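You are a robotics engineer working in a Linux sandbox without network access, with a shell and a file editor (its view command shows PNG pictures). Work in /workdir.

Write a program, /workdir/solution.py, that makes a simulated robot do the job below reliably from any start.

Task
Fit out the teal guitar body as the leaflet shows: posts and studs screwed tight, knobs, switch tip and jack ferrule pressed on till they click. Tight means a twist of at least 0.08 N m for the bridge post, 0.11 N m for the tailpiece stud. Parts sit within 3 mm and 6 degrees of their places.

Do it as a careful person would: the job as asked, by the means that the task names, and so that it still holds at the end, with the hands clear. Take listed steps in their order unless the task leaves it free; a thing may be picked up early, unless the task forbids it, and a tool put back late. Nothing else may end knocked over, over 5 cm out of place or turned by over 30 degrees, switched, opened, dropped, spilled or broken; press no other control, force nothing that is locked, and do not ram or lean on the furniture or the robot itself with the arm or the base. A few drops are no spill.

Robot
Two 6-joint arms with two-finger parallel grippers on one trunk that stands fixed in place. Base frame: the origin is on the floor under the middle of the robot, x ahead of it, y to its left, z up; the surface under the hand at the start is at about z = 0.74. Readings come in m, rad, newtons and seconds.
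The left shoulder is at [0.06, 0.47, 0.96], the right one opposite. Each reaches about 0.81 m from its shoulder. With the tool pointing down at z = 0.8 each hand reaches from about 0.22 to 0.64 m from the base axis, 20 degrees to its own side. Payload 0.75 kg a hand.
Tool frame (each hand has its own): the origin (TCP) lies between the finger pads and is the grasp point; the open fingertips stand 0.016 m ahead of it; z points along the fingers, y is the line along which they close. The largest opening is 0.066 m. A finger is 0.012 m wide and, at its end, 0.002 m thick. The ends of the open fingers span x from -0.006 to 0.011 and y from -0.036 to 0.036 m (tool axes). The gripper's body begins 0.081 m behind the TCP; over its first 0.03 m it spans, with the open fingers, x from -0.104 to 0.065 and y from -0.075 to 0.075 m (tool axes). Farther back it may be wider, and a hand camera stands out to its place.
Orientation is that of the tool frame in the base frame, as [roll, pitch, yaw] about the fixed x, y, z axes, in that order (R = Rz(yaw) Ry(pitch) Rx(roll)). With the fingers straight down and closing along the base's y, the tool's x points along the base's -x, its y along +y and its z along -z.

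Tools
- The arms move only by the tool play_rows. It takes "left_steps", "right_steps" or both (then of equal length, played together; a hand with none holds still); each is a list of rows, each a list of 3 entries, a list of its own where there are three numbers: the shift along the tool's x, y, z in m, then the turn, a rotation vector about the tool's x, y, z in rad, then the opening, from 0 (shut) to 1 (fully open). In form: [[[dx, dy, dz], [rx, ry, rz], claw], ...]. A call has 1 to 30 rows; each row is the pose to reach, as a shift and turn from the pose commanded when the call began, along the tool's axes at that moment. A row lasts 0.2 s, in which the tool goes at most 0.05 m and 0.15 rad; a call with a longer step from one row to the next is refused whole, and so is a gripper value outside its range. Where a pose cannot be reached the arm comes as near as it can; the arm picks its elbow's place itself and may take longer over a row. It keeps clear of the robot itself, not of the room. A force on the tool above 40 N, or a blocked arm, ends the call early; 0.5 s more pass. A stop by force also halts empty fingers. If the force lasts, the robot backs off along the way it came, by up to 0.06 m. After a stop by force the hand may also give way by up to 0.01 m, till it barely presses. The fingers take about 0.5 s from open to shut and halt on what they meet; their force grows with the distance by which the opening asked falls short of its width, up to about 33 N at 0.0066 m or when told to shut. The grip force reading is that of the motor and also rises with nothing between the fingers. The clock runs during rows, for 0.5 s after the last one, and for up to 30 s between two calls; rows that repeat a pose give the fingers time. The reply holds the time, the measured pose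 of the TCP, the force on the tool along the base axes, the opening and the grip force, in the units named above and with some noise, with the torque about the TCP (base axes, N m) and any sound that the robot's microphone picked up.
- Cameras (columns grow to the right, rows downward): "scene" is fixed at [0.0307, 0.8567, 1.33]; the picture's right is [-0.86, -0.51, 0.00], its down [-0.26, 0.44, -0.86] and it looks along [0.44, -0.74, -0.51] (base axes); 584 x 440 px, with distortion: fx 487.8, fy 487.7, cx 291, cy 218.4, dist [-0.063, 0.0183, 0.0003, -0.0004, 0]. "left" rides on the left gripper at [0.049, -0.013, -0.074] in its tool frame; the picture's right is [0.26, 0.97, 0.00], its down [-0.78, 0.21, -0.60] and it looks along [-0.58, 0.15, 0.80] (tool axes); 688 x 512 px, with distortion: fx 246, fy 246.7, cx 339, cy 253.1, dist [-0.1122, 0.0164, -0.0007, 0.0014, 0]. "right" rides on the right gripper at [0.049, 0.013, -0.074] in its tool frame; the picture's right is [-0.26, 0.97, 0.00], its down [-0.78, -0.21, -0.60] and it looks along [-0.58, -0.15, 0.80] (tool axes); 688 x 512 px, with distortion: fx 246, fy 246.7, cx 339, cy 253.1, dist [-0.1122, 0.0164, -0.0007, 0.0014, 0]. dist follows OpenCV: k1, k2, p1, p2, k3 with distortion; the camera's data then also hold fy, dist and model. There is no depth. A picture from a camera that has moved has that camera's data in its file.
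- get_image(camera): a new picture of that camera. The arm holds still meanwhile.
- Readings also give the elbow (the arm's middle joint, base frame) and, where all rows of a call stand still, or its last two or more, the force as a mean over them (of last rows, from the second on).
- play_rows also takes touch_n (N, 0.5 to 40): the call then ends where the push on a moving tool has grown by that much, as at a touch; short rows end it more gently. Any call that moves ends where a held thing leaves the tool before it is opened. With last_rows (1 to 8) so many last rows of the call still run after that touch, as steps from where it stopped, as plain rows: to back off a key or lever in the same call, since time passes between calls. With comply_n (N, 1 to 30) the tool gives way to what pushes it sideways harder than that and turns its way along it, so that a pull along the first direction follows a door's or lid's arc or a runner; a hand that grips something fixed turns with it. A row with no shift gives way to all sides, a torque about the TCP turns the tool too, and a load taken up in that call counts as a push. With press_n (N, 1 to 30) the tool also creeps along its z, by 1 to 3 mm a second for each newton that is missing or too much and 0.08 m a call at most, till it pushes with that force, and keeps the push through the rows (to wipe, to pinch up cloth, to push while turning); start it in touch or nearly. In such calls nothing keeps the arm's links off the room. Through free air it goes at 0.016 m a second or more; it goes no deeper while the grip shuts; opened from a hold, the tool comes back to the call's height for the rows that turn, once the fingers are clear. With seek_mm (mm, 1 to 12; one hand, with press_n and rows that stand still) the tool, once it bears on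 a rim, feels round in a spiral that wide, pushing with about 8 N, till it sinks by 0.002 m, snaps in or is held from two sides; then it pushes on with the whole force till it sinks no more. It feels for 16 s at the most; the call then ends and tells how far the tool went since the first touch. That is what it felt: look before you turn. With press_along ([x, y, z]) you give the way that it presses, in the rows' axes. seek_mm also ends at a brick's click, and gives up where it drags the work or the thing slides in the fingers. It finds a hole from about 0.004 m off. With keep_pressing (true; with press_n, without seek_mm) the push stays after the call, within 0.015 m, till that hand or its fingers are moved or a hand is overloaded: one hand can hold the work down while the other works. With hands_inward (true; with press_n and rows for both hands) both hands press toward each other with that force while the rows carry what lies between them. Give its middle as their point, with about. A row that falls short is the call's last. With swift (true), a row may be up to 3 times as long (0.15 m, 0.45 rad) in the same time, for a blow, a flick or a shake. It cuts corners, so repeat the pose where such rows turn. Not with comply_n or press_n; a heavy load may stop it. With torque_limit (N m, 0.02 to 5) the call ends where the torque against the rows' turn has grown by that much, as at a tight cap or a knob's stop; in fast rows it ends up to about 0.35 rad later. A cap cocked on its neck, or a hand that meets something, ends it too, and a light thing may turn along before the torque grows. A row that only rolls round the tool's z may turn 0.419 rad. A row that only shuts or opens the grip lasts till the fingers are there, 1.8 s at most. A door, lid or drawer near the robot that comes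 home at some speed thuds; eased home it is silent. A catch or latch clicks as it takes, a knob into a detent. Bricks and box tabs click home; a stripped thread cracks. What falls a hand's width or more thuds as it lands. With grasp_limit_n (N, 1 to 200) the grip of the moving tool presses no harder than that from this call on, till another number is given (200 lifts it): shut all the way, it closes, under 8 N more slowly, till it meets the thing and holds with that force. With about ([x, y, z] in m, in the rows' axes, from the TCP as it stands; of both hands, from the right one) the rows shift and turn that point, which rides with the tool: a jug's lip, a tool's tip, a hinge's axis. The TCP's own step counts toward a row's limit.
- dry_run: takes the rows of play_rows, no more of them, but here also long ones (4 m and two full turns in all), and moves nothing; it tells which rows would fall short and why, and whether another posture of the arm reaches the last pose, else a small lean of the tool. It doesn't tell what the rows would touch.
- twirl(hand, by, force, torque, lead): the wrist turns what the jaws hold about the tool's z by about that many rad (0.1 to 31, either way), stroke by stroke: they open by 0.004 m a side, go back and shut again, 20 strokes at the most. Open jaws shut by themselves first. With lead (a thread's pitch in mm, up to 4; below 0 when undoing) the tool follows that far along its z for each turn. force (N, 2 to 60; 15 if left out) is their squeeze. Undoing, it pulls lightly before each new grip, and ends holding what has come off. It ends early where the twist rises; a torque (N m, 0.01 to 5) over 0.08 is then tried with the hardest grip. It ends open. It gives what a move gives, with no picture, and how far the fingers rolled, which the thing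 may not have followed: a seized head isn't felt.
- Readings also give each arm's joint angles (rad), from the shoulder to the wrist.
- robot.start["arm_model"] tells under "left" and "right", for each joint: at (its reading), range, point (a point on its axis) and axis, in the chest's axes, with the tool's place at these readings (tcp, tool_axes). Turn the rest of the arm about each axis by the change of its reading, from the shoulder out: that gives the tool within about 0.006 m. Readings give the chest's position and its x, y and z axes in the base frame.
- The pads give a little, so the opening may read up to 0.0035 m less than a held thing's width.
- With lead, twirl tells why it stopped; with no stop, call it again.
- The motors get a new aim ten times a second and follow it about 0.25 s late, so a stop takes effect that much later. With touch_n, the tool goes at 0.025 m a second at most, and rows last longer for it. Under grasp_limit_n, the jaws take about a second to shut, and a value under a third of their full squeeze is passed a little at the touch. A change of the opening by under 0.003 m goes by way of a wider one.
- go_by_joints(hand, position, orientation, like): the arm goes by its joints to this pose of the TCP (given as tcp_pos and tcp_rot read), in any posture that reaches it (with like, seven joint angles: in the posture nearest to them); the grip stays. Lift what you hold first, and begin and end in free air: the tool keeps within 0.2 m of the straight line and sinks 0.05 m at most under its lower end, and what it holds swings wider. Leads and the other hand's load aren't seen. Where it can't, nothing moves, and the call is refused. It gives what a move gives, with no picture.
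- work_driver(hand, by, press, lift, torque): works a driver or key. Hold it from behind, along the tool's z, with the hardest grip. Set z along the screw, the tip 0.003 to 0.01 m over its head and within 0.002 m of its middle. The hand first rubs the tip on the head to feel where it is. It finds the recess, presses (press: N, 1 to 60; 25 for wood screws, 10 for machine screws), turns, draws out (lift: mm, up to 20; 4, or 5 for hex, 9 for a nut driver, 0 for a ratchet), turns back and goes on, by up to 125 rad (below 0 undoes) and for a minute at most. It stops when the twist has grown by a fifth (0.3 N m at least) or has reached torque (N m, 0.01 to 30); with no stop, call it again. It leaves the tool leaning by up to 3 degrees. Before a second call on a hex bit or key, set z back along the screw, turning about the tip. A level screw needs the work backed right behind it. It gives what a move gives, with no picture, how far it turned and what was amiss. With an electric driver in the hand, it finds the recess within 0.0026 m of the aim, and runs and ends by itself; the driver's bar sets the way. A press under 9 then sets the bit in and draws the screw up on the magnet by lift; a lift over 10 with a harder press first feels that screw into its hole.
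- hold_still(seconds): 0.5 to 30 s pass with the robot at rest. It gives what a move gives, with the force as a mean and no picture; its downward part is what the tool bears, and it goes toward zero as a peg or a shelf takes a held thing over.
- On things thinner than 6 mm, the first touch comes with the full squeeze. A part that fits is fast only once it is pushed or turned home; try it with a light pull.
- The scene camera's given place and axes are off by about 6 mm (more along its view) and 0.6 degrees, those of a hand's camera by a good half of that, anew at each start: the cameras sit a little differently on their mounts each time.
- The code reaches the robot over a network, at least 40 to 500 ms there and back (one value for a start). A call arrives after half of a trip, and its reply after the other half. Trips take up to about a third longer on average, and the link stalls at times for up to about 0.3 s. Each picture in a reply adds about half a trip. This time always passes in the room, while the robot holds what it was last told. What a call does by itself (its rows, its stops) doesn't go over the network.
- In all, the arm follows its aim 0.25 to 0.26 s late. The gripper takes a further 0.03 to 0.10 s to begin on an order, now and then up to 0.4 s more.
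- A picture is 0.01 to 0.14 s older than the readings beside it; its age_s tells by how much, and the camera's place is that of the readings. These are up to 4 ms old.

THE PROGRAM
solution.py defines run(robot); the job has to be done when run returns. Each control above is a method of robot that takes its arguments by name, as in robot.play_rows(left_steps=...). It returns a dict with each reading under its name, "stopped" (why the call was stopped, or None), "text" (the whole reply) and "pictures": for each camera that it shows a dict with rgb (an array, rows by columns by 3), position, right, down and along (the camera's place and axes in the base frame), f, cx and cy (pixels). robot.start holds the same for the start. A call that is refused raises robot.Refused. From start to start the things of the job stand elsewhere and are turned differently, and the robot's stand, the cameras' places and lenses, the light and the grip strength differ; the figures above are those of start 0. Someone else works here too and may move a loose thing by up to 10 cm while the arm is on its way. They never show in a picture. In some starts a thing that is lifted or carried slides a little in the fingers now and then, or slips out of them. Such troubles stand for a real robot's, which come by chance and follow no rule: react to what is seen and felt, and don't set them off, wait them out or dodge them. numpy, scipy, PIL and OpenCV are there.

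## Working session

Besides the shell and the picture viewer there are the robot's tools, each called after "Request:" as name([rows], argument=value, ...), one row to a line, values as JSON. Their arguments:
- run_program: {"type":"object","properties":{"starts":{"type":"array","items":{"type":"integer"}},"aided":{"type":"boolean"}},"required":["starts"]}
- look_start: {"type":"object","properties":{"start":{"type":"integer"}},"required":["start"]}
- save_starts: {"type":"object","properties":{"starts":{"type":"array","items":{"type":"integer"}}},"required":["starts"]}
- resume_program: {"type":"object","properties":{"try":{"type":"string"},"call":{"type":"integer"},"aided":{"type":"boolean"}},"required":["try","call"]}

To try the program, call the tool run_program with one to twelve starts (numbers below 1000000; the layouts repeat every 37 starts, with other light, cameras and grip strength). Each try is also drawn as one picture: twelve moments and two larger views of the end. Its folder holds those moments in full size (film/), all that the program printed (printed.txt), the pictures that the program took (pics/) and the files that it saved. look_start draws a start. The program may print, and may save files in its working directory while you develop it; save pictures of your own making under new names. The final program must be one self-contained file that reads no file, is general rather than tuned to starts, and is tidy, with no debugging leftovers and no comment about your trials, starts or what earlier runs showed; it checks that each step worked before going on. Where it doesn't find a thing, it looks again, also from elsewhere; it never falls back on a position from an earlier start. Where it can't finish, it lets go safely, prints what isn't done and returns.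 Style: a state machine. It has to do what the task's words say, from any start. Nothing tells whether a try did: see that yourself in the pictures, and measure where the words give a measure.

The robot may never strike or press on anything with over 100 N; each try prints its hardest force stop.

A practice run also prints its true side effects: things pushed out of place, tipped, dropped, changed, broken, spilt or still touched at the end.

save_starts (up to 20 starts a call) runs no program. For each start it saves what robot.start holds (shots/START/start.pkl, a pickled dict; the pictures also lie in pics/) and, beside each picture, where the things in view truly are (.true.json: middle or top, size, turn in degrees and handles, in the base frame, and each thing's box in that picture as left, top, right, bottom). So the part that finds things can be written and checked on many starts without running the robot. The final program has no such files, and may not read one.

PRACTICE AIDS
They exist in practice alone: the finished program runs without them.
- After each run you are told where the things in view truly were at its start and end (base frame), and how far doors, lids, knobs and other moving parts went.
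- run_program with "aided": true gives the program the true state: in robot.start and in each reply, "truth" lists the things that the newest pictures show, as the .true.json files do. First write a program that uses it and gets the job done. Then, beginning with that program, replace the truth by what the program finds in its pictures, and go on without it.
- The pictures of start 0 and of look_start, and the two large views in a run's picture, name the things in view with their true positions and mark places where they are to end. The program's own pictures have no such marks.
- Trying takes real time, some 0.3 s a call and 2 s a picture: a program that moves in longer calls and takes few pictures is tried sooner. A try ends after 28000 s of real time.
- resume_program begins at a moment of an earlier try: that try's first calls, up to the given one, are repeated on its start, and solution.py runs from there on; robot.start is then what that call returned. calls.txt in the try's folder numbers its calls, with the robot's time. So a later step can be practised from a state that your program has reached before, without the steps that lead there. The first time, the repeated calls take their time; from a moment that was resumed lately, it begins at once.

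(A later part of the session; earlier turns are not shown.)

```bash
cd /workdir/dev; ls; wc -l src/*.py x*.py devlog.py
```

```text
arm1.py
arm2.py
arm3.py
ba0.py
ba1.py
body1.py
body2.py
body3.py
bodypar.pkl
bodyviews.pkl
bodyviews2.pkl
cal1.py
common.py
det1.py
devlog.py
e1.py
e2.py
e3.py
e4.py
fing.py
fing2.py
kin.py
lag1.py
lag2.py
lib0.py
parts0.py
parts1.py
parts2.py
parts3.py
parts4.py
parts5.py
parts6.py
poses005.pkl
pv.py
quiet.py
src
truth.pkl
truth2.pkl
util.py
views.pkl
vis0.py
x0.py
x1.py
x2.py
x3.py
  136 src/a_kin.py
  277 src/b_vis.py
  161 src/c_body.py
  157 src/d_parts.py
  173 src/e_arm.py
  126 x0.py
   14 x1.py
   13 x2.py
    9 x3.py
   35 devlog.py
 1101 total
```

```bash
cd /workdir/dev; cat src/a_kin.py src/b_vis.py
```

```text
"""Fits out the guitar body in the order of its leaflet.

Everything is placed by sight: wire-frame models of the fingers, the body and the parts are fitted
to the edges in the hand cameras' pictures. The body doubles as the calibration target of the arms.
Poses are 4 x 4 matrices in metres; the models' own measures are given in millimetres.
"""
from dataclasses import dataclass, field

import cv2
import numpy as np
from scipy.fft import fft2, ifft2
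from scipy.interpolate import CubicSpline
from scipy.ndimage import gaussian_filter1d
from scipy.spatial.transform import Rotation

MM = 1e-3
UP = np.array([0.0, 0.0, 1.0])
norm = np.linalg.norm


# ---------------------------------------------------------------- poses

def rot_x(angle):
    c, s = np.cos(angle), np.sin(angle)
    return np.array([[1, 0, 0], [0, c, -s], [0, s, c]])


def rot_y(angle):
    c, s = np.cos(angle), np.sin(angle)
    return np.array([[c, 0, s], [0, 1, 0], [-s, 0, c]])


def rot_z(angle):
    c, s = np.cos(angle), np.sin(angle)
    return np.array([[c, -s, 0], [s, c, 0], [0, 0, 1]])


def rot(vector):
    return cv2.Rodrigues(np.array(vector, float))[0]


def rot_vector(matrix):
    return Rotation.from_matrix(matrix).as_rotvec()


def frame(position=(0, 0, 0), axes=np.eye(3)):
    pose = np.eye(4)
    pose[:3, :3], pose[:3, 3] = axes, position
    return pose


def inverse(pose):
    return frame(-pose[:3, :3].T @ pose[:3, 3], pose[:3, :3].T)


def apply(pose, points):
    return points @ pose[:3, :3].T + pose[:3, 3]


def shifted(pose, shift):
    return frame(pose[:3, 3] + shift, pose[:3, :3])


def twisted(pose, twist, pivot=None):
    """The pose shifted by twist[:3] and turned by twist[3:] about the pivot, along the outer axes."""
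    pivot = pose[:3, 3] if pivot is None else pivot
    turn = rot(twist[3:])
    return frame(turn @ (pose[:3, 3] - pivot) + pivot + twist[:3], turn @ pose[:3, :3])


def twist_between(first, second):
    return np.r_[second[:3, 3] - first[:3, 3], rot_vector(second[:3, :3] @ first[:3, :3].T)]


def wrapped(angle, period=2 * np.pi):
    return (angle + period / 2) % period - period / 2


def yaw_of(pose):
    return np.arctan2(pose[1, 0], pose[0, 0])


def tilt_of(pose):
    return np.arccos(np.clip(pose[2, 2], -1, 1))


def apart(first, second):
    """The level distance between two poses."""
    return norm(first[:2, 3] - second[:2, 3])


# ---------------------------------------------------------------- kinematics

class Linkage:
    """One arm's six joints: waist, shoulder, elbow, forearm roll, wrist pitch, wrist roll."""

    TOOL = np.array([[0.0, 0, 1], [0, 1, 0], [-1, 0, 0]])
    UPPER, BEND, FORE, HAND = 0.30594, 0.1961, 0.3, 0.19973

    def __init__(self, shoulder):
        self.shoulder = np.array(shoulder, float)

    def chain(self, q):
        """The tool's pose, a point on each joint's axis, and the axes."""
        waist = rot_z(q[0])
        elbow = self.shoulder + waist @ rot_y(q[1] + self.BEND)[:, 2] * self.UPPER
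        fore = waist @ rot_y(q[1] + q[2] - np.pi / 2)
        wrist = elbow + fore[:, 0] * self.FORE
        hand = fore @ rot_x(q[3]) @ rot_y(q[4])
        tool = frame(wrist + hand[:, 0] * self.HAND, hand @ rot_x(q[5]) @ self.TOOL)
        points = np.array([self.shoulder, self.shoulder, elbow, wrist, wrist, wrist])
        return tool, points, np.array([UP, waist[:, 1], waist[:, 1], fore[:, 0], hand[:, 1], hand[:, 0]])

    def tool(self, q):
        return self.chain(q)[0]

    def jacobian(self, q):
        tool, points, axes = self.chain(q)
        return np.r_[np.cross(axes, tool[:3, 3] - points).T, axes.T]

    def stretch(self, pose):
        """The distance from the shoulder to the wrist."""
        return norm(pose[:3, 3] - pose[:3, 2] * self.HAND - self.shoulder)

    def joints(self, pose):
        wrist = pose[:3, 3] - pose[:3, 2] * self.HAND - self.shoulder
        upper, fore, span = self.UPPER, self.FORE, min(norm(wrist), self.UPPER + self.FORE - 1e-5)
        waist = np.arctan2(wrist[1], wrist[0])
        shoulder = (np.arccos(wrist[2] / norm(wrist)) - self.BEND
                    - np.arccos((upper ** 2 + span ** 2 - fore ** 2) / (2 * upper * span)))
        elbow = np.pi + self.BEND - np.arccos((upper ** 2 + fore ** 2 - span ** 2) / (2 * upper * fore))
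        m = (rot_z(waist) @ rot_y(shoulder + elbow - np.pi / 2)).T @ pose[:3, :3] @ self.TOOL.T
        return np.array([waist, shoulder, elbow, np.arctan2(m[1, 0], -m[2, 0]),
                         np.arccos(np.clip(m[0, 0], -1, 1)), np.arctan2(m[0, 1], m[0, 2])])


# ---------------------------------------------------------------- pictures and edges

# A picture's channels are brightness, red against green, and yellow against blue. An edge may name
# the change of colour that is met on crossing it to its left (into a counter-clockwise loop).
CHANNELS = np.array([[1 / 3, 1 / 3, 1 / 3], [1, -1, 0], [0.5, 0.5, -1]], np.float32)
ANY, DARKER, BRIGHTER = np.zeros(3), np.array([-1.0, 0, 0]), np.array([1.0, 0, 0])
TEALER = np.array([-0.3, -0.8, -0.52])


class Shot:
    """A picture with its lens, the place of its camera and the pixels that the fingers leave free."""

    def __init__(self, picture):
        self.rgb = np.ascontiguousarray(picture["rgb"], np.uint8)
        self.image = self.rgb.astype(np.float32) @ CHANNELS.T
        self.focal = np.array([picture["f"], picture.get("fy", picture["f"])], float)
        self.centre = np.array([picture["cx"], picture["cy"]], float)
        self.lens = np.array(picture.get("dist", np.zeros(5)), float)
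        self.free = np.pad(np.ones(np.subtract(self.rgb.shape[:2], 6), np.uint8), 3)
        self.camera = np.eye(4)

    def pixels(self, local):
        """Projects points that are given in the camera's frame."""
        depth = np.maximum(local[..., 2], MM)
        x, y = local[..., 0] / depth, local[..., 1] / depth
        r = np.minimum(x * x + y * y, 6)
        k1, k2, p1, p2, k3 = self.lens
        gain = 1 + r * (k1 + r * (k2 + r * k3))
        u, v = np.clip(x, -3, 3), np.clip(y, -3, 3)
        return np.stack([x * gain + 2 * p1 * u * v + p2 * (r + 2 * u * u),
                         y * gain + p1 * (r + 2 * v * v) + 2 * p2 * u * v], -1) * self.focal + self.centre

    def project(self, points):
        return self.pixels((points - self.camera[:3, 3]) @ self.camera[:3, :3])

    def rays(self, pixels):
        matrix = np.array([[self.focal[0], 0, self.centre[0]], [0, self.focal[1], self.centre[1]], [0, 0, 1]])
        flat = cv2.undistortPointsIter(np.array(pixels, float).reshape(-1, 1, 2), matrix, self.lens,
                                       None, None, (3, 30, 1e-6)).reshape(-1, 2)
        return np.c_[flat, np.ones(len(flat))] @ self.camera[:3, :3].T

    def on_level(self, pixels, height):
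        rays = self.rays(pixels)
        return self.camera[:3, 3] + rays * ((height - self.camera[2, 3]) / np.minimum(rays[:, 2:], -1e-3))

    def shows(self, pixels):
        return sample(self.free, pixels, cv2.INTER_NEAREST) > 0

    def contour(self, points, tangents):
        """Pixels of edge points, their unit normals, and the length in pixels that each stands for."""
        pixels = self.project(points)
        along = (self.project(points + 0.1 * tangents) - pixels) * 10
        length = norm(along, axis=-1) + 1e-9
        return pixels, np.stack([along[..., 1], -along[..., 0]], -1) / length[..., None], length

    def find_edges(self, pixels, normals, changes, reach):
        """For each pixel the offset along its normal to the likeliest edge, and that edge's strength."""
        offsets = np.arange(-reach - 2, reach + 2.01, 0.5)
        across = pixels[:, None] + normals[:, None] * offsets[:, None]
        along = np.c_[-normals[:, 1], normals[:, 0]][:, None]
        profile = sum(sample(self.image, across + k * along, cv2.INTER_CUBIC) for k in (-1, 0, 1)) / 3
        slope = 2 * gaussian_filter1d(profile, 1.2, axis=1, order=1)
        signed = np.maximum((slope * changes[:, None]).sum(2), 0)
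        strength = np.where(changes.any(1)[:, None], signed, norm(slope, axis=2))
        before, here, after = strength[:, :-2], strength[:, 1:-1], strength[:, 2:]
        offsets = offsets[1:-1]
        nearness = np.exp(-0.8 * (offsets / reach) ** 2) * (abs(offsets) <= reach)
        score = np.sqrt(here) * (here >= before) * (here > after) * nearness
        best = np.arange(len(pixels)), score.argmax(1)
        a, b, c = before[best], here[best], after[best]
        fraction = np.clip(0.5 * (a - c) / (a - 2 * b + c - 1e-6), -0.5, 0.5)
        return offsets[best[1]] + 0.5 * fraction, b * (score[best] > 0)


def sample(image, pixels, method=cv2.INTER_LINEAR):
    """The image's values at an array of pixel positions."""
    flat = np.clip(pixels.reshape(-1, 2), -9, 2000).astype(np.float32)
    padded = np.pad(flat, ((0, 256 - len(flat) % 256), (0, 0))).reshape(-1, 256, 2)
    values = cv2.remap(image, padded, None, method, borderMode=cv2.BORDER_REPLICATE)
    return values.reshape(-1, *image.shape[2:])[:len(flat)].reshape(*pixels.shape[:-1], *image.shape[2:])


class Shape:
    """A rigid thing as edges and upright solids.

    A row of the edge table holds a point, its tangent (as long as the spacing), a colour change and a weight.
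    """

    RAY_STEPS = np.array([0.8, 1.6, 2.6, 4, 5.5, 7, 9, 11, 13.5, 16, 19, 23, 28, 34, 42]) * MM

    def __init__(self, spacing=1.5):
        self.spacing = spacing
        self.table = np.zeros((0, 10))
        self.cones, self.boxes, self.windows = [], [], []
        self.corners = np.zeros((0, 3))

    @staticmethod
    def rows(points, tangents, weight, change=ANY):
        count = len(points)
        return np.c_[points * MM, np.broadcast_to(tangents * MM, (count, 3)),
                     np.tile(change, (count, 1)), np.full(count, float(weight))][:count * (weight > 0)]

    def line_rows(self, start, end, weight, change=ANY):
        start, end = np.array(start, float), np.array(end, float)
        count = max(2, round(norm(end - start) / self.spacing))
        shares = (np.arange(count)[:, None] + 0.8) / (count + 0.6)
        return self.rows(start + shares * (end - start), (end - start) / count, weight, change)

    def line(self, start, end, weight=1.0, change=ANY):
        self.table = np.r_[self.table, self.line_rows(start, end, weight, change)]
        return self

    def loop(self, corners, z, weight=1.0, change=ANY):
        for start, end in zip(corners, np.roll(corners, -1, 0)):
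            self.line((*start, z), (*end, z), weight, change)
        return self

    def circle(self, radius, z, at=(0, 0), weight=1.0, change=ANY):
        count = max(12, round(2 * np.pi * radius / min(self.spacing, 2)))
        angles = np.arange(count) * 2 * np.pi / count
        ring = radius * np.c_[np.cos(angles), np.sin(angles), 0 * angles]
        tangents = np.cross(UP, ring) * 2 * np.pi / count
        self.table = np.r_[self.table, self.rows(ring + (*at, z), tangents, weight, change)]
        self.corners = np.r_[self.corners, (ring + (*at, z)) * MM]
        return self

    def cone(self, radii, heights, at=(0, 0), weights=(1, 1, 1)):
        """The weights are those of the lower rim, the sides and the upper rim."""
        radii = np.broadcast_to(radii, 2)
        self.cones.append((*at, *radii, *heights, weights[1]))
        return self.circle(radii[0], heights[0], at, weights[0]).circle(radii[1], heights[1], at, weights[2])

    def box(self, size, heights, at=(0, 0), weights=(1, 1, 1)):
        corners = rectangle(size, at)
        self.boxes.append((*at, size[0] / 2, size[1] / 2, *heights))
        for corner in corners:
            self.line((*corner, heights[0]), (*corner, heights[1]), weights[1])
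            self.corners = np.r_[self.corners, np.array([(*corner, z) for z in heights]) * MM]
        return self.loop(corners, heights[0], weights[0]).loop(corners, heights[1], weights[2])

    def solids(self):
        """The corners of each convex piece."""
        ring = np.array([(np.cos(angle), np.sin(angle), 0) for angle in np.arange(12) * np.pi / 6])
        for cx, cy, r0, r1, z0, z1, _ in self.cones:
            yield np.r_[r0 * ring + (cx, cy, z0), r1 * ring + (cx, cy, z1)] * MM
        for cx, cy, hx, hy, z0, z1 in self.boxes:
            yield np.array([(x, y, z) for x, y in rectangle((2 * hx, 2 * hy), (cx, cy)) for z in (z0, z1)]) * MM

    def holds(self, points, margin=-0.15):
        """Whether points lie in the solid, grown by a margin in mm."""
        x, y, z = np.moveaxis(points / MM, -1, 0)
        inside = np.zeros(x.shape, bool)
        for cx, cy, r0, r1, z0, z1, _ in self.cones:
            radius = r0 + (r1 - r0) * (z - z0) / (z1 - z0) + margin
            inside |= (z > z0 - margin) & (z < z1 + margin) & (np.hypot(x - cx, y - cy) < radius)
        for cx, cy, hx, hy, z0, z1 in self.boxes:
            inside |= ((z > z0 - margin) & (z < z1 + margin)
                       & (abs(x - cx) < hx + margin) & (abs(y - cy) < hy + margin))
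        for hx, hy in self.windows:
            inside &= (abs(x) > hx - margin) | (abs(y) > hy - margin)
        return inside

    def hides(self, points, eye, margin=-0.15):
        towards = (eye - points) / norm(eye - points, axis=1, keepdims=True)
        return self.holds(points[:, None] + towards[:, None] * self.RAY_STEPS[:, None], margin).any(1)

    def outlines(self, eye):
        """The sides of the cones as they appear from the eye."""
        rows = []
        for cx, cy, r0, r1, z0, z1, weight in self.cones:
            ex, ey, ez = eye / MM - (cx, cy, z0)
            cosine = (r0 + (r1 - r0) * ez / (z1 - z0)) / (np.hypot(ex, ey) + 1e-6)
            for side in (-1, 1) if abs(cosine) < 1 and weight else ():
                angle = np.arctan2(ey, ex) + side * np.arccos(cosine)
                c, s = np.cos(angle), np.sin(angle)
                rows.append(self.line_rows((cx + r0 * c, cy + r0 * s, z0), (cx + r1 * c, cy + r1 * s, z1), weight))
        return rows

    def edges(self, eye):
        table = np.concatenate([self.table] + self.outlines(eye))
        return table[~self.hides(table[:, :3], eye)]


def rectangle(size, at=(0, 0)):
    return np.array([[1, 1], [-1, 1], [-1, -1], [1, -1]]) * np.divide(size, 2) + at


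@dataclass
class Fit:
    pose: np.ndarray
    support: float = 0.0        # the share of the model's visible edges that the picture confirms
    length: float = 0.0         # the length of those visible edges in pixels
    information: np.ndarray = field(default_factory=lambda: np.zeros((6, 6)))


def visible_edges(shot, shape, pose):
    """Points, pixels, normals, colour changes and weights of the edges that the shot should show."""
    table = shape.edges(apply(inverse(pose), shot.camera[:3, 3]))
    points = apply(pose, table[:, :3])
    pixels, normals, length = shot.contour(points, table[:, 3:6] @ pose[:3, :3].T)
    keep = shot.shows(pixels)
    weights = table[:, 9] * np.minimum(length, 6) / 4
    return points[keep], pixels[keep], normals[keep], table[keep, 6:9], weights[keep]


def fit_shape(shots, shape, pose, prior, reaches=(5, 3, 2, 1.5), pivot=None):
    """Moves the shape onto the edges in the shots. The prior is the information about its first pose."""
    pivot = pose[:3, 3] if pivot is None else pivot
    twist, result = np.zeros(6), Fit(pose)
    for reach in reaches:
        now, rows = twisted(pose, twist, pivot), []
        for shot in shots:
            points, pixels, normals, changes, weights = visible_edges(shot, shape, now)
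            if weights.sum() > 0.5:
                offsets, strength = shot.find_edges(pixels, normals, changes, reach)
                moved = shot.project(points[:, None] + np.eye(3) * 1e-5) - pixels[:, None]
                slope = (moved * normals[:, None]).sum(2) / 1e-5
                rows.append(np.c_[slope, np.cross(points - pivot - twist[:3], slope), offsets, weights, strength])
        if not rows:
            return Fit(pose)
        rows = np.concatenate(rows)
        slopes, offsets, weights = rows[:, :6], rows[:, 6], rows[:, 7]
        clear = rows[:, 8] ** 3 / (rows[:, 8] ** 3 + 5 ** 3)
        step, spread = np.zeros(6), 0.3 * reach
        for width in (4 * spread, 2 * spread, spread, spread):
            trust = weights * clear / (1 + ((offsets - slopes @ step) / width) ** 2) ** 1.5
            information = (slopes.T * trust) @ slopes / spread ** 2
            step = np.linalg.solve(information + prior, (slopes.T * trust) @ offsets / spread ** 2 - prior @ twist)
        twist = twist + step
        confirmed = clear * np.exp(-((offsets - slopes @ step) / 0.9) ** 2)
        result = Fit(twisted(pose, twist, pivot), confirmed @ weights / weights.sum(), 4 * weights.sum(), information)
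    return result


def looseness(shifts_mm, turns_deg, axes=np.eye(3)):
    """The information matrix of a pose that is uncertain by so much along and about the axes."""
    both = np.kron(np.eye(2), axes)
    spread = np.r_[np.broadcast_to(shifts_mm, 3) * MM, np.radians(np.broadcast_to(turns_deg, 3))]
    return both @ np.diag(1 / np.maximum(spread, 1e-6) ** 2) @ both.T


# ---------------------------------------------------------------- the fingers

FINGERTIP, FINGER_OFFSET, FULL_GAP = 16 * MM, 3.6 * MM, 66 * MM
# Convex pieces of the finger on the +y side, in mm from its pad's tip line.
FINGER_PIECES = [np.array(piece, float) for piece in (
    [(4.9, -0.2, 16), (-4.9, -0.2, 16), (4.9, 1.9, 16), (-4.9, 1.9, 16), (-29.5, 6.7, -52), (-28, 7, -57),
     (18.5, 4.3, -38), (15.6, 26, -38), (-20, 26, -52)],
    [(x, y, z) for y in (4.5, 25.5) for x, z in ((18.5, -37.5), (22.8, -41), (24.3, -46), (23, -52), (18, -57))],
    [(x, y, z) for x in (-17, 18.5) for y in (6.5, 26) for z in (-55, -72)])]


def finger_shape(gap):
    shape, pad = Shape(spacing=2.5), np.array([FINGER_OFFSET, gap / 2, 0]) / MM
    for start, end in (((4.87, -0.17, 16), (-4.87, -0.17, 16)), ((-4.87, -0.17, 16), (-23.2, 4.96, -34.4)),
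                       ((11.6, 17.1, -18.2), (4.87, 1.9, 16))):
        shape.line(pad + start, pad + end, change=DARKER)
        shape.line((pad + end) * (1, -1, 1), (pad + start) * (1, -1, 1), change=DARKER)
    return shape


def blank(shot, points, border=3):
    """Marks the pixels behind a convex cloud of points as hidden."""
    hull = cv2.convexHull(np.clip(shot.project(points), -3000, 3000).round().astype(np.int32))
    cv2.fillConvexPoly(shot.free, hull, 0)
    cv2.polylines(shot.free, [hull], True, 0, 2 * border)


def blank_fingers(shot, tool, gap):
    shares = np.linspace(0, 1, 9)[:, None, None, None]
    for side in (1, -1):
        for piece in FINGER_PIECES:
            corners = apply(tool, (piece * MM + (FINGER_OFFSET, gap / 2, 0)) * (1, side, 1))
            blank(shot, (shares * corners[:, None] + (1 - shares) * corners[None]).reshape(-1, 3), 2)
    shot.free[int(0.88 * len(shot.free)):] = 0
```

```bash
cd /workdir/dev; cat src/c_body.py src/d_parts.py
```

```text
# ---------------------------------------------------------------- the guitar body

# The body's frame: the origin lies on its face between the bridge posts, x points to the neck.
TABLE = 0.74
FACE = TABLE + 45 * MM
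POST_HOLES = [(0, 37), (0, -37)]
STUD_HOLES = [(-48, 41), (-48, -41)]
JACK_HOLE = (-134, -50)
VOLUME_POTS = [(-7, -90), (-37, -130)]
TONE_POTS = [(-80, -85), (-98, -125)]
GUARD_PINS = [(50, -70), (160, -75)]
SWITCH = (190, 88)
CAVITIES = [(53, 0), (138, 0)]
BODY_OUTLINE = np.array([
    (245.7, 39.6), (235.7, 41.9), (224.7, 45.7), (223.4, 54.6), (231.0, 64.2), (249.8, 75.3), (269.2, 83.6),
    (272.7, 96.0), (266.5, 107.4), (249.3, 117.1), (224.9, 123.1), (199.9, 123.9), (169.8, 117.6), (139.0, 106.5),
    (119.7, 98.4), (103.0, 96.2), (85.6, 98.8), (61.0, 110.8), (30.2, 128.4), (-0.1, 142.8), (-40.0, 152.1),
    (-80.0, 146.0), (-111.2, 128.3), (-136.0, 97.6), (-153.1, 58.4), (-162.3, 15.2), (-165.0, -25.1),
    (-161.4, -65.7), (-148.8, -104.3), (-126.8, -134.9), (-95.6, -153.5), (-50.1, -162.5), (-9.5, -156.7),
    (26.2, -141.0), (57.1, -120.2), (76.1, -109.5), (97.0, -104.6), (119.6, -107.7), (149.7, -115.0),
    (185.0, -123.1), (214.9, -123.2), (238.7, -117.1), (251.7, -107.1), (254.3, -90.0), (232.8, -77.7),
    (212.2, -65.8), (204.2, -52.6), (207.4, -43.9), (225.0, -40.8), (244.9, -39.0)])


class BodyShape(Shape):
    ROUNDING = 3.9

    def __init__(self):
        super().__init__(spacing=3)
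        way = np.r_[0, np.cumsum(norm(np.diff(BODY_OUTLINE, axis=0), axis=1))]
        curve, steps = CubicSpline(way, BODY_OUTLINE), np.arange(0, way[-1], 5.0)
        self.rim, self.rim_tangents = np.c_[curve(steps), 0 * steps], np.c_[5 * curve(steps, 1), 0 * steps]
        for at in POST_HOLES + STUD_HOLES:
            self.circle(6.7, 0.2, at).circle(4, 0.2, at, change=DARKER)
        self.circle(8.75, 0.2, JACK_HOLE).circle(6, 0.2, JACK_HOLE, change=DARKER)
        for at in CAVITIES:
            self.loop(rectangle((39.4, 71.3), at), 0)
        self.line((240, 27, 0), (176, 27, 0)).line((176, 27, 0), (176, -27, 0)).line((176, -27, 0), (240, -27, 0))
        angles = np.radians(np.arange(30, 360, 60))
        for at in VOLUME_POTS + TONE_POTS:
            self.loop(6.2 * np.c_[np.cos(angles), np.sin(angles)] + at, 2.35, 0.7)
            self.cone(2.85, (2.35, 11), at, (0.5, 1, 0.5))
        for at in GUARD_PINS:
            self.cone(2.4, (0, 5.9), at, (0.5, 1, 0.5))
        self.cone(4.5, (0, 2.5), SWITCH, (0.3, 0, 1)).cone(1.6, (2.5, 12), SWITCH, (0, 1, 0.5))

    def outlines(self, eye):
        """Adds the far part of the rounded rim, where it stands against the table."""
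        outward = np.cross(self.rim_tangents, UP) / norm(self.rim_tangents, axis=1, keepdims=True)
        sight = eye / MM - self.rim
        view = np.c_[(sight * outward).sum(1), sight[:, 2] + self.ROUNDING]
        view /= norm(view, axis=1, keepdims=True)
        points = self.rim + self.ROUNDING * (outward * (view[:, 1:] - 1) - UP * (view[:, :1] + 1))
        far = view[:, 0] < -0.02
        return super().outlines(eye) + [self.rows(points[far], self.rim_tangents[far], 0.3, TEALER)]


def depth_in_body(points):
    """How far points of the body's frame lie inside its outline, in mm."""
    outline = BODY_OUTLINE.astype(np.float32)
    return np.array([cv2.pointPolygonTest(outline, (x / MM, y / MM), True) for x, y, _ in points])


def cover_teal(shot, pose):
    """The body's pose, searched widely around the given one, that best covers the teal in the shot."""
    grid = np.array([(x, y, 0) for x in range(-210, 330, 11) for y in range(-210, 210, 11)]) * MM
    depth = depth_in_body(grid)
    keep = (depth > -40) & ~((abs(grid[:, 1]) < 50 * MM) & (grid[:, 0] > 28 * MM))
    grid, sign = grid[keep], np.sign(depth[keep])
    teal = np.where((shot.image[..., 1] < -8) & (shot.image[..., 2] < 0), 1, -1).astype(np.float32) * shot.free
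    for step, count in ((18 * MM, 8), (6 * MM, 3), (2 * MM, 3)):
        steps = np.arange(-count, count + 1) * step
        shifts = np.array([(x, y, 0) for x in steps for y in steps])
        turned = [pose @ frame(axes=rot_z(3.3 * turn)) for turn in steps]
        scores = np.array([sample(teal, shot.project(apply(each, grid) + shifts[:, None])) @ sign for each in turned])
        turn, shift = np.unravel_index(scores.argmax(), scores.shape)
        pose = shifted(turned[turn], shifts[shift])
    return pose


def search_body(shot, guess, pivot):
    """Fits the body to a shot whose camera is known only roughly."""
    start, best, dice = cover_teal(shot, guess), Fit(guess), np.random.default_rng(0)
    for attempt in range(16):
        scatter = dice.normal(size=6) * (4 * MM, 4 * MM, 10 * MM, 0.04, 0.04, 0.02) * min(attempt, 1)
        rough = fit_shape([shot], BODY, twisted(start, scatter), looseness(20, 6), (16, 16, 12, 9, 6, 6, 4, 3))
        fit = fit_shape([shot], BODY, rough.pose, looseness(20, 6), (3, 2, 1.5), pivot)
        best = max(best, fit, key=lambda each: each.support)
        if best.support > 0.78:
            break
    return best


BODY = BodyShape()


# ---------------------------------------------------------------- calibration

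class Calibration:
    """A Kalman filter over the body's place and the errors of both arms.

    An arm's errors are its joints' offsets, the twist of its base, the twist of its hand,
    the stretch of its two long links and the give of its forearm.
    """

    ARM = np.array([25, 6, 7, 50, 45, 45, 1.5, 1.5, 0.5, 4, 4, 1, 0.3, 0.3, 0.9, 2, 2, 2, 2.5, 2.5, 40]) * 1e-3
    BODY = np.array([0.1, 0.1, 0.0002, 0.3])
    UNMODELLED = np.diag(np.repeat([0.25 * MM, 0.001], 3) ** 2)
    PLACES = {"left": slice(4, 25), "right": slice(25, 46)}

    def __init__(self, body):
        self.state = np.r_[body[:3, 3], yaw_of(body), np.zeros(42)]
        self.spread = np.diag(np.r_[self.BODY, self.ARM, self.ARM] ** 2)

    def body(self, state=None):
        state = self.state if state is None else state
        return frame(state[:3], rot_z(state[3]))

    def true_pose(self, arm, read, state=None):
        errors = (self.state if state is None else state)[self.PLACES[arm.name]]
        q = arm.linkage.joints(read)
        tool, points, axes = arm.linkage.chain(q)
        offsets = errors[:6] + np.eye(6)[3] * errors[20] * np.cross(tool[:3, 3] - points[3], axes[3])[2]
        pose = twisted(arm.linkage.tool(q + offsets) @ inverse(tool) @ read, errors[6:12], points[0])
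        pose = shifted(pose, errors[18:20] @ np.diff(points[1:4], axis=0))
        return pose @ frame(errors[12:15], rot(errors[15:18]))

    def read_pose(self, arm, true):
        read = true
        for _ in range(5):
            read = read @ inverse(self.true_pose(arm, read)) @ true
        return read

    def misfit(self, arm, read, seen, state):
        """The twist from the modelled tool to the tool that sees the body so, and its slopes."""
        def twist(values):
            return twist_between(self.true_pose(arm, read, values), self.body(values) @ inverse(seen))
        here = twist(state)
        return here, np.array([twist(state + step) - here for step in np.eye(len(state)) * 1e-6]).T / 1e-6

    def doubt(self, arm, read):
        """The covariance of the body's pose against the tool, about the tool's origin."""
        seen = inverse(self.true_pose(arm, read)) @ self.body()
        slopes = self.misfit(arm, read, seen, self.state)[1]
        return slopes @ self.spread @ slopes.T + self.UNMODELLED

    def learn(self, arm, read, seen, information):
        """Takes in the body's pose as it was seen in the tool's frame."""
        noise, state = 3 * np.linalg.inv(information + looseness(100, 30)) + self.UNMODELLED, self.state
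        for _ in range(3):
            misfit, slopes = self.misfit(arm, read, seen, state)
            gain = self.spread @ slopes.T @ np.linalg.inv(slopes @ self.spread @ slopes.T + noise)
            state = self.state - gain @ (misfit + slopes @ (self.state - state))
        kept = np.eye(len(state)) - gain @ slopes
        self.state, self.spread = state, kept @ self.spread @ kept.T + gain @ noise @ gain.T
        self.spread[self.PLACES[arm.name], self.PLACES[arm.name]] += np.diag((0.004 * self.ARM) ** 2)

    def loosen_body(self, distance):
        self.spread[:4, :4] += np.diag(np.array([1, 1, 0, 5]) * distance) ** 2


# ---------------------------------------------------------------- the parts

@dataclass
class Grip:
    """Where the fingertips go on a part (mm), its width there, and the heading of the tool's x."""
    point: tuple
    width: float
    heading: float = 0.0
    cost: float = 0.0


@dataclass(eq=False)
class Kind:
    name: str
    shape: Shape
    face: float             # the height in mm of the level edges by which it is spotted
    period: float           # the turn after which it looks the same; 0 for a round part
    grips: list
    shelf: float = TABLE    # the height on which it is laid out

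    @property
    def height(self):
        return self.shape.corners[:, 2].max()

    @property
    def radius(self):
        return norm(self.shape.corners[:, :2], axis=1).max()


def pickup_shape(dot_weight):
    shape = Shape().box((37.6, 69.6), (0, 24), weights=(0.4, 0.4, 0)).loop(rectangle((36.4, 67.8)), 24.8)
    for x in (-9, 9):
        for y in np.arange(-2.5, 3) * 10.3:
            shape.circle(2.35, 25, (x, y), dot_weight)
    return shape


def ring_shape():
    shape = Shape().box((46.7, 89.7), (0, 8), weights=(0.4, 0.4, 1))
    shape.windows.append((19.6, 35.6))
    return shape.loop(rectangle((39.2, 71.2)), 8).loop(rectangle((39.2, 71.2)), 0, 0.4)


def bridge_shape():
    shape = Shape().box((13.1, 91.1), (0, 9.7), weights=(0.3, 0.3, 1))
    for k in np.arange(-2.5, 3):
        shape.box((5.2, 8.4), (9.7, 12.5), (1.4 * k, 10.25 * k), (0.4, 0, 0.2))
    return shape.circle(3.1, 9.7, (0, 37), 2).circle(3.1, 9.7, (0, -37), 2)


def tailpiece_shape():
    shape = Shape().box((17.9, 101.7), (0, 4.6), weights=(1, 1, 0.7)).box((16.4, 57.6), (4.6, 11.3), (0, 0), (0.2, 0.3, 0.5))
    return shape.circle(4.9, 4.6, (0, 41)).circle(4.9, 4.6, (0, -41))


def guard_shape():
    outline = [(-72.1, 23.7), (-75.6, 3.6), (-76.9, -6.3), (-76, -12.6), (-72.9, -18.2), (-66.3, -21.5), (-57.1, -21.8),
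               (-47.1, -19.7), (-37.2, -17.3), (-25.7, -16), (-14.2, -15.5), (-2.8, -16.1), (8.6, -17.4), (20.1, -19.7),
               (31.5, -22), (42.9, -23.5), (54.3, -24.1), (64.3, -22.9), (70.3, -20.1), (74.9, -15.6), (77.3, -9.1),
               (77.3, -2.1), (74.6, 7.7), (68.3, 23.7)]
    shape = Shape(spacing=2).box((154, 47.5), (0, 2.9), weights=(0, 0, 0)).loop(outline, 3, change=BRIGHTER)
    return shape.circle(2.6, 3, (-55, 2.5), 2).circle(2.6, 3, (55, -2.5), 2)


def knob_shape():
    return Shape().cone((12.1, 11.1), (0, 15), weights=(0.7, 1, 0.8)).circle(7.6, 15.4)


def bar_grips(width, z, offsets):
    return [Grip((0, y, z), width, np.pi / 2, abs(y) / 30) for y in offsets]


POST = Kind("bridge post", Shape().cone(3.4, (0, 11), weights=(0.2, 0.5, 0)).cone(9.6, (11, 18.6), weights=(0.2, 0.3, 1))
            .cone(2.2, (18.6, 28.8), weights=(0, 0.7, 0.7)), 18.6, 0, [Grip((0, 0, 12.5), 20)])
STUD = Kind("tailpiece stud", Shape().cone(3.9, (0, 16.8), weights=(0.5, 1, 0)).cone(8.4, (16.8, 30.7), weights=(1, 1, 0))
            .circle(8.1, 31), 31, 0, [Grip((0, 0, 21), 17)])
FERRULE = Kind("jack ferrule", Shape().cone(5.8, (0, 12), weights=(0.2, 0.3, 0))
               .cone(9.6, (12, 20.2), weights=(0.2, 0.3, 1)).circle(2.8, 20.2, change=DARKER), 20.2, 0,
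               [Grip((0, 0, 13.5), 20)])
TIP = Kind("switch tip", Shape().cone((4.3, 5.35), (0, 12), weights=(1, 1, 0)).cone((5.35, 4.6), (12, 15.5), weights=(0, 1, 0.4))
           .cone((4.6, 2.8), (15.5, 17.6), weights=(0, 1, 0.4)), 15.5, 0, [Grip((0, 0, 6), 10)])
VOLUME_KNOB = Kind("amber knob", knob_shape(), 15, 0, [Grip((0, 0, 4), 24)])
TONE_KNOB = Kind("black knob", knob_shape(), 15, 0, [Grip((0, 0, 4), 24)])
WASHER = Kind("switch washer", Shape().cone(16.7, (0, 1.6), weights=(0.2, 0, 1)).circle(6.4, 1.6), 1.6, 0,
              [Grip((0, 0, -1.5), 33)], TABLE + 16 * MM)
GUARD = Kind("pickguard", guard_shape(), 3, 2 * np.pi, [Grip((-12, 4, -1), 39)], TABLE + 17 * MM)
BLACK_PICKUP = Kind("black pickup", pickup_shape(0.6), 25, np.pi, bar_grips(38, 17, (0, -22, 22)))
SILVER_PICKUP = Kind("silver pickup", pickup_shape(0.25), 25, np.pi, bar_grips(38, 17, (0, -22, 22)))
RING = Kind("pickup ring", ring_shape(), 8, np.pi,
            bar_grips(47, 2, (0, -30, 30)) + [Grip((0, y, 2), 9, 0, 2) for y in (-40.3, 40.3)])
BRIDGE = Kind("bridge", bridge_shape(), 9.7, np.pi, bar_grips(14, 2, (0, -28, 28)))
TAILPIECE = Kind("tailpiece", tailpiece_shape(), 4.6, np.pi, bar_grips(18, 3, (0, -20, 20)))


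# ---------------------------------------------------------------- spotting parts

class Patch:
    """A level rectangle of the room as a raster of square millimetres."""

    def __init__(self, low, high):
        self.low = np.array(low, float)
        self.size = tuple(cv2.getOptimalDFTSize(int(n)) for n in (np.array(high) - low) / MM)

    def points(self, height):
        cells = np.moveaxis(np.indices(self.size), 0, -1)
        return np.dstack([self.low + cells * MM, np.full(self.size, height)])

    def views(self, shots, height):
        """Each shot laid onto the patch, with a weight for every cell."""
        points = self.points(height).astype(np.float32)
        for shot in shots:
            pixels, sight = shot.project(points), shot.camera[:3, 3] - points
            seen = cv2.erode(shot.shows(pixels).astype(np.uint8), np.ones((5, 5)))
            yield sample(shot.image, pixels), (seen * (sight[..., 2] / (sight ** 2).sum(2)) ** 4).astype(np.float32)

    def edge_field(self, shots, height):
        """The edges on which the shots agree at this height, as complex numbers with the doubled direction."""
        total, weights = 0, 3.0
        for image, weight in self.views(shots, height):
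            image = cv2.GaussianBlur(image, (0, 0), 0.7)
            slopes = cv2.Sobel(image, -1, 0, 1) / 8 + 1j * cv2.Sobel(image, -1, 1, 0) / 8
            edges = (slopes ** 2).sum(2)
            total, weights = total + weight * edges / (abs(edges) + 4.0 ** 2), weights + weight
        return total / weights


def spot(shots, patch, kind, floor, count):
    """The likeliest poses of upright parts of a kind, by matching the edges of their face."""
    table = kind.shape.table
    table = table[(abs(table[:, 2] / MM - kind.face) < 0.6) & (table[:, 5] == 0)]
    spectrum = fft2(patch.edge_field(shots, floor + kind.face * MM).astype(np.complex64))
    best, yaws = np.zeros(patch.size, np.float32), np.zeros(patch.size)
    for yaw in np.arange(0, kind.period + 1e-6, 2.5 * MM / kind.radius):
        cells = (table[:, :3] @ rot_z(yaw).T / MM).round().astype(int)
        normals = (table[:, 4] - 1j * table[:, 3]) * np.exp(1j * yaw)
        template = np.zeros(patch.size, np.complex64)
        np.add.at(template, (cells[:, 0], cells[:, 1]), table[:, 9] * normals ** 2 / abs(normals))
        score = ifft2(spectrum * fft2(template).conj()).real / (table[:, 9] @ abs(normals))
        yaws[score > best] = yaw
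        best = np.maximum(best, score).astype(np.float32)
    peaks = np.argwhere((best == cv2.dilate(best, np.ones((13, 13)))) & (best > 0.08))
    peaks = sorted(map(tuple, peaks), key=lambda cell: -best[cell])[:count]
    return [Fit(frame((*(patch.low + np.array(cell) * MM), floor), rot_z(yaws[cell])), best[cell]) for cell in peaks]


def colour_at(shots, points):
    """The median colour of some points over the shots that show them."""
    colours = [sample(shot.image, pixels)[shot.shows(pixels)] for shot in shots for pixels in [shot.project(points)]]
    colours = np.concatenate(colours)
    return np.median(colours, axis=0) if len(colours) else np.array([1.0, 0, 0])


def around(radius, z):
    angles = np.arange(16) * np.pi / 8
    return np.c_[radius * np.cos(angles), radius * np.sin(angles), 0 * angles + z] * MM
```

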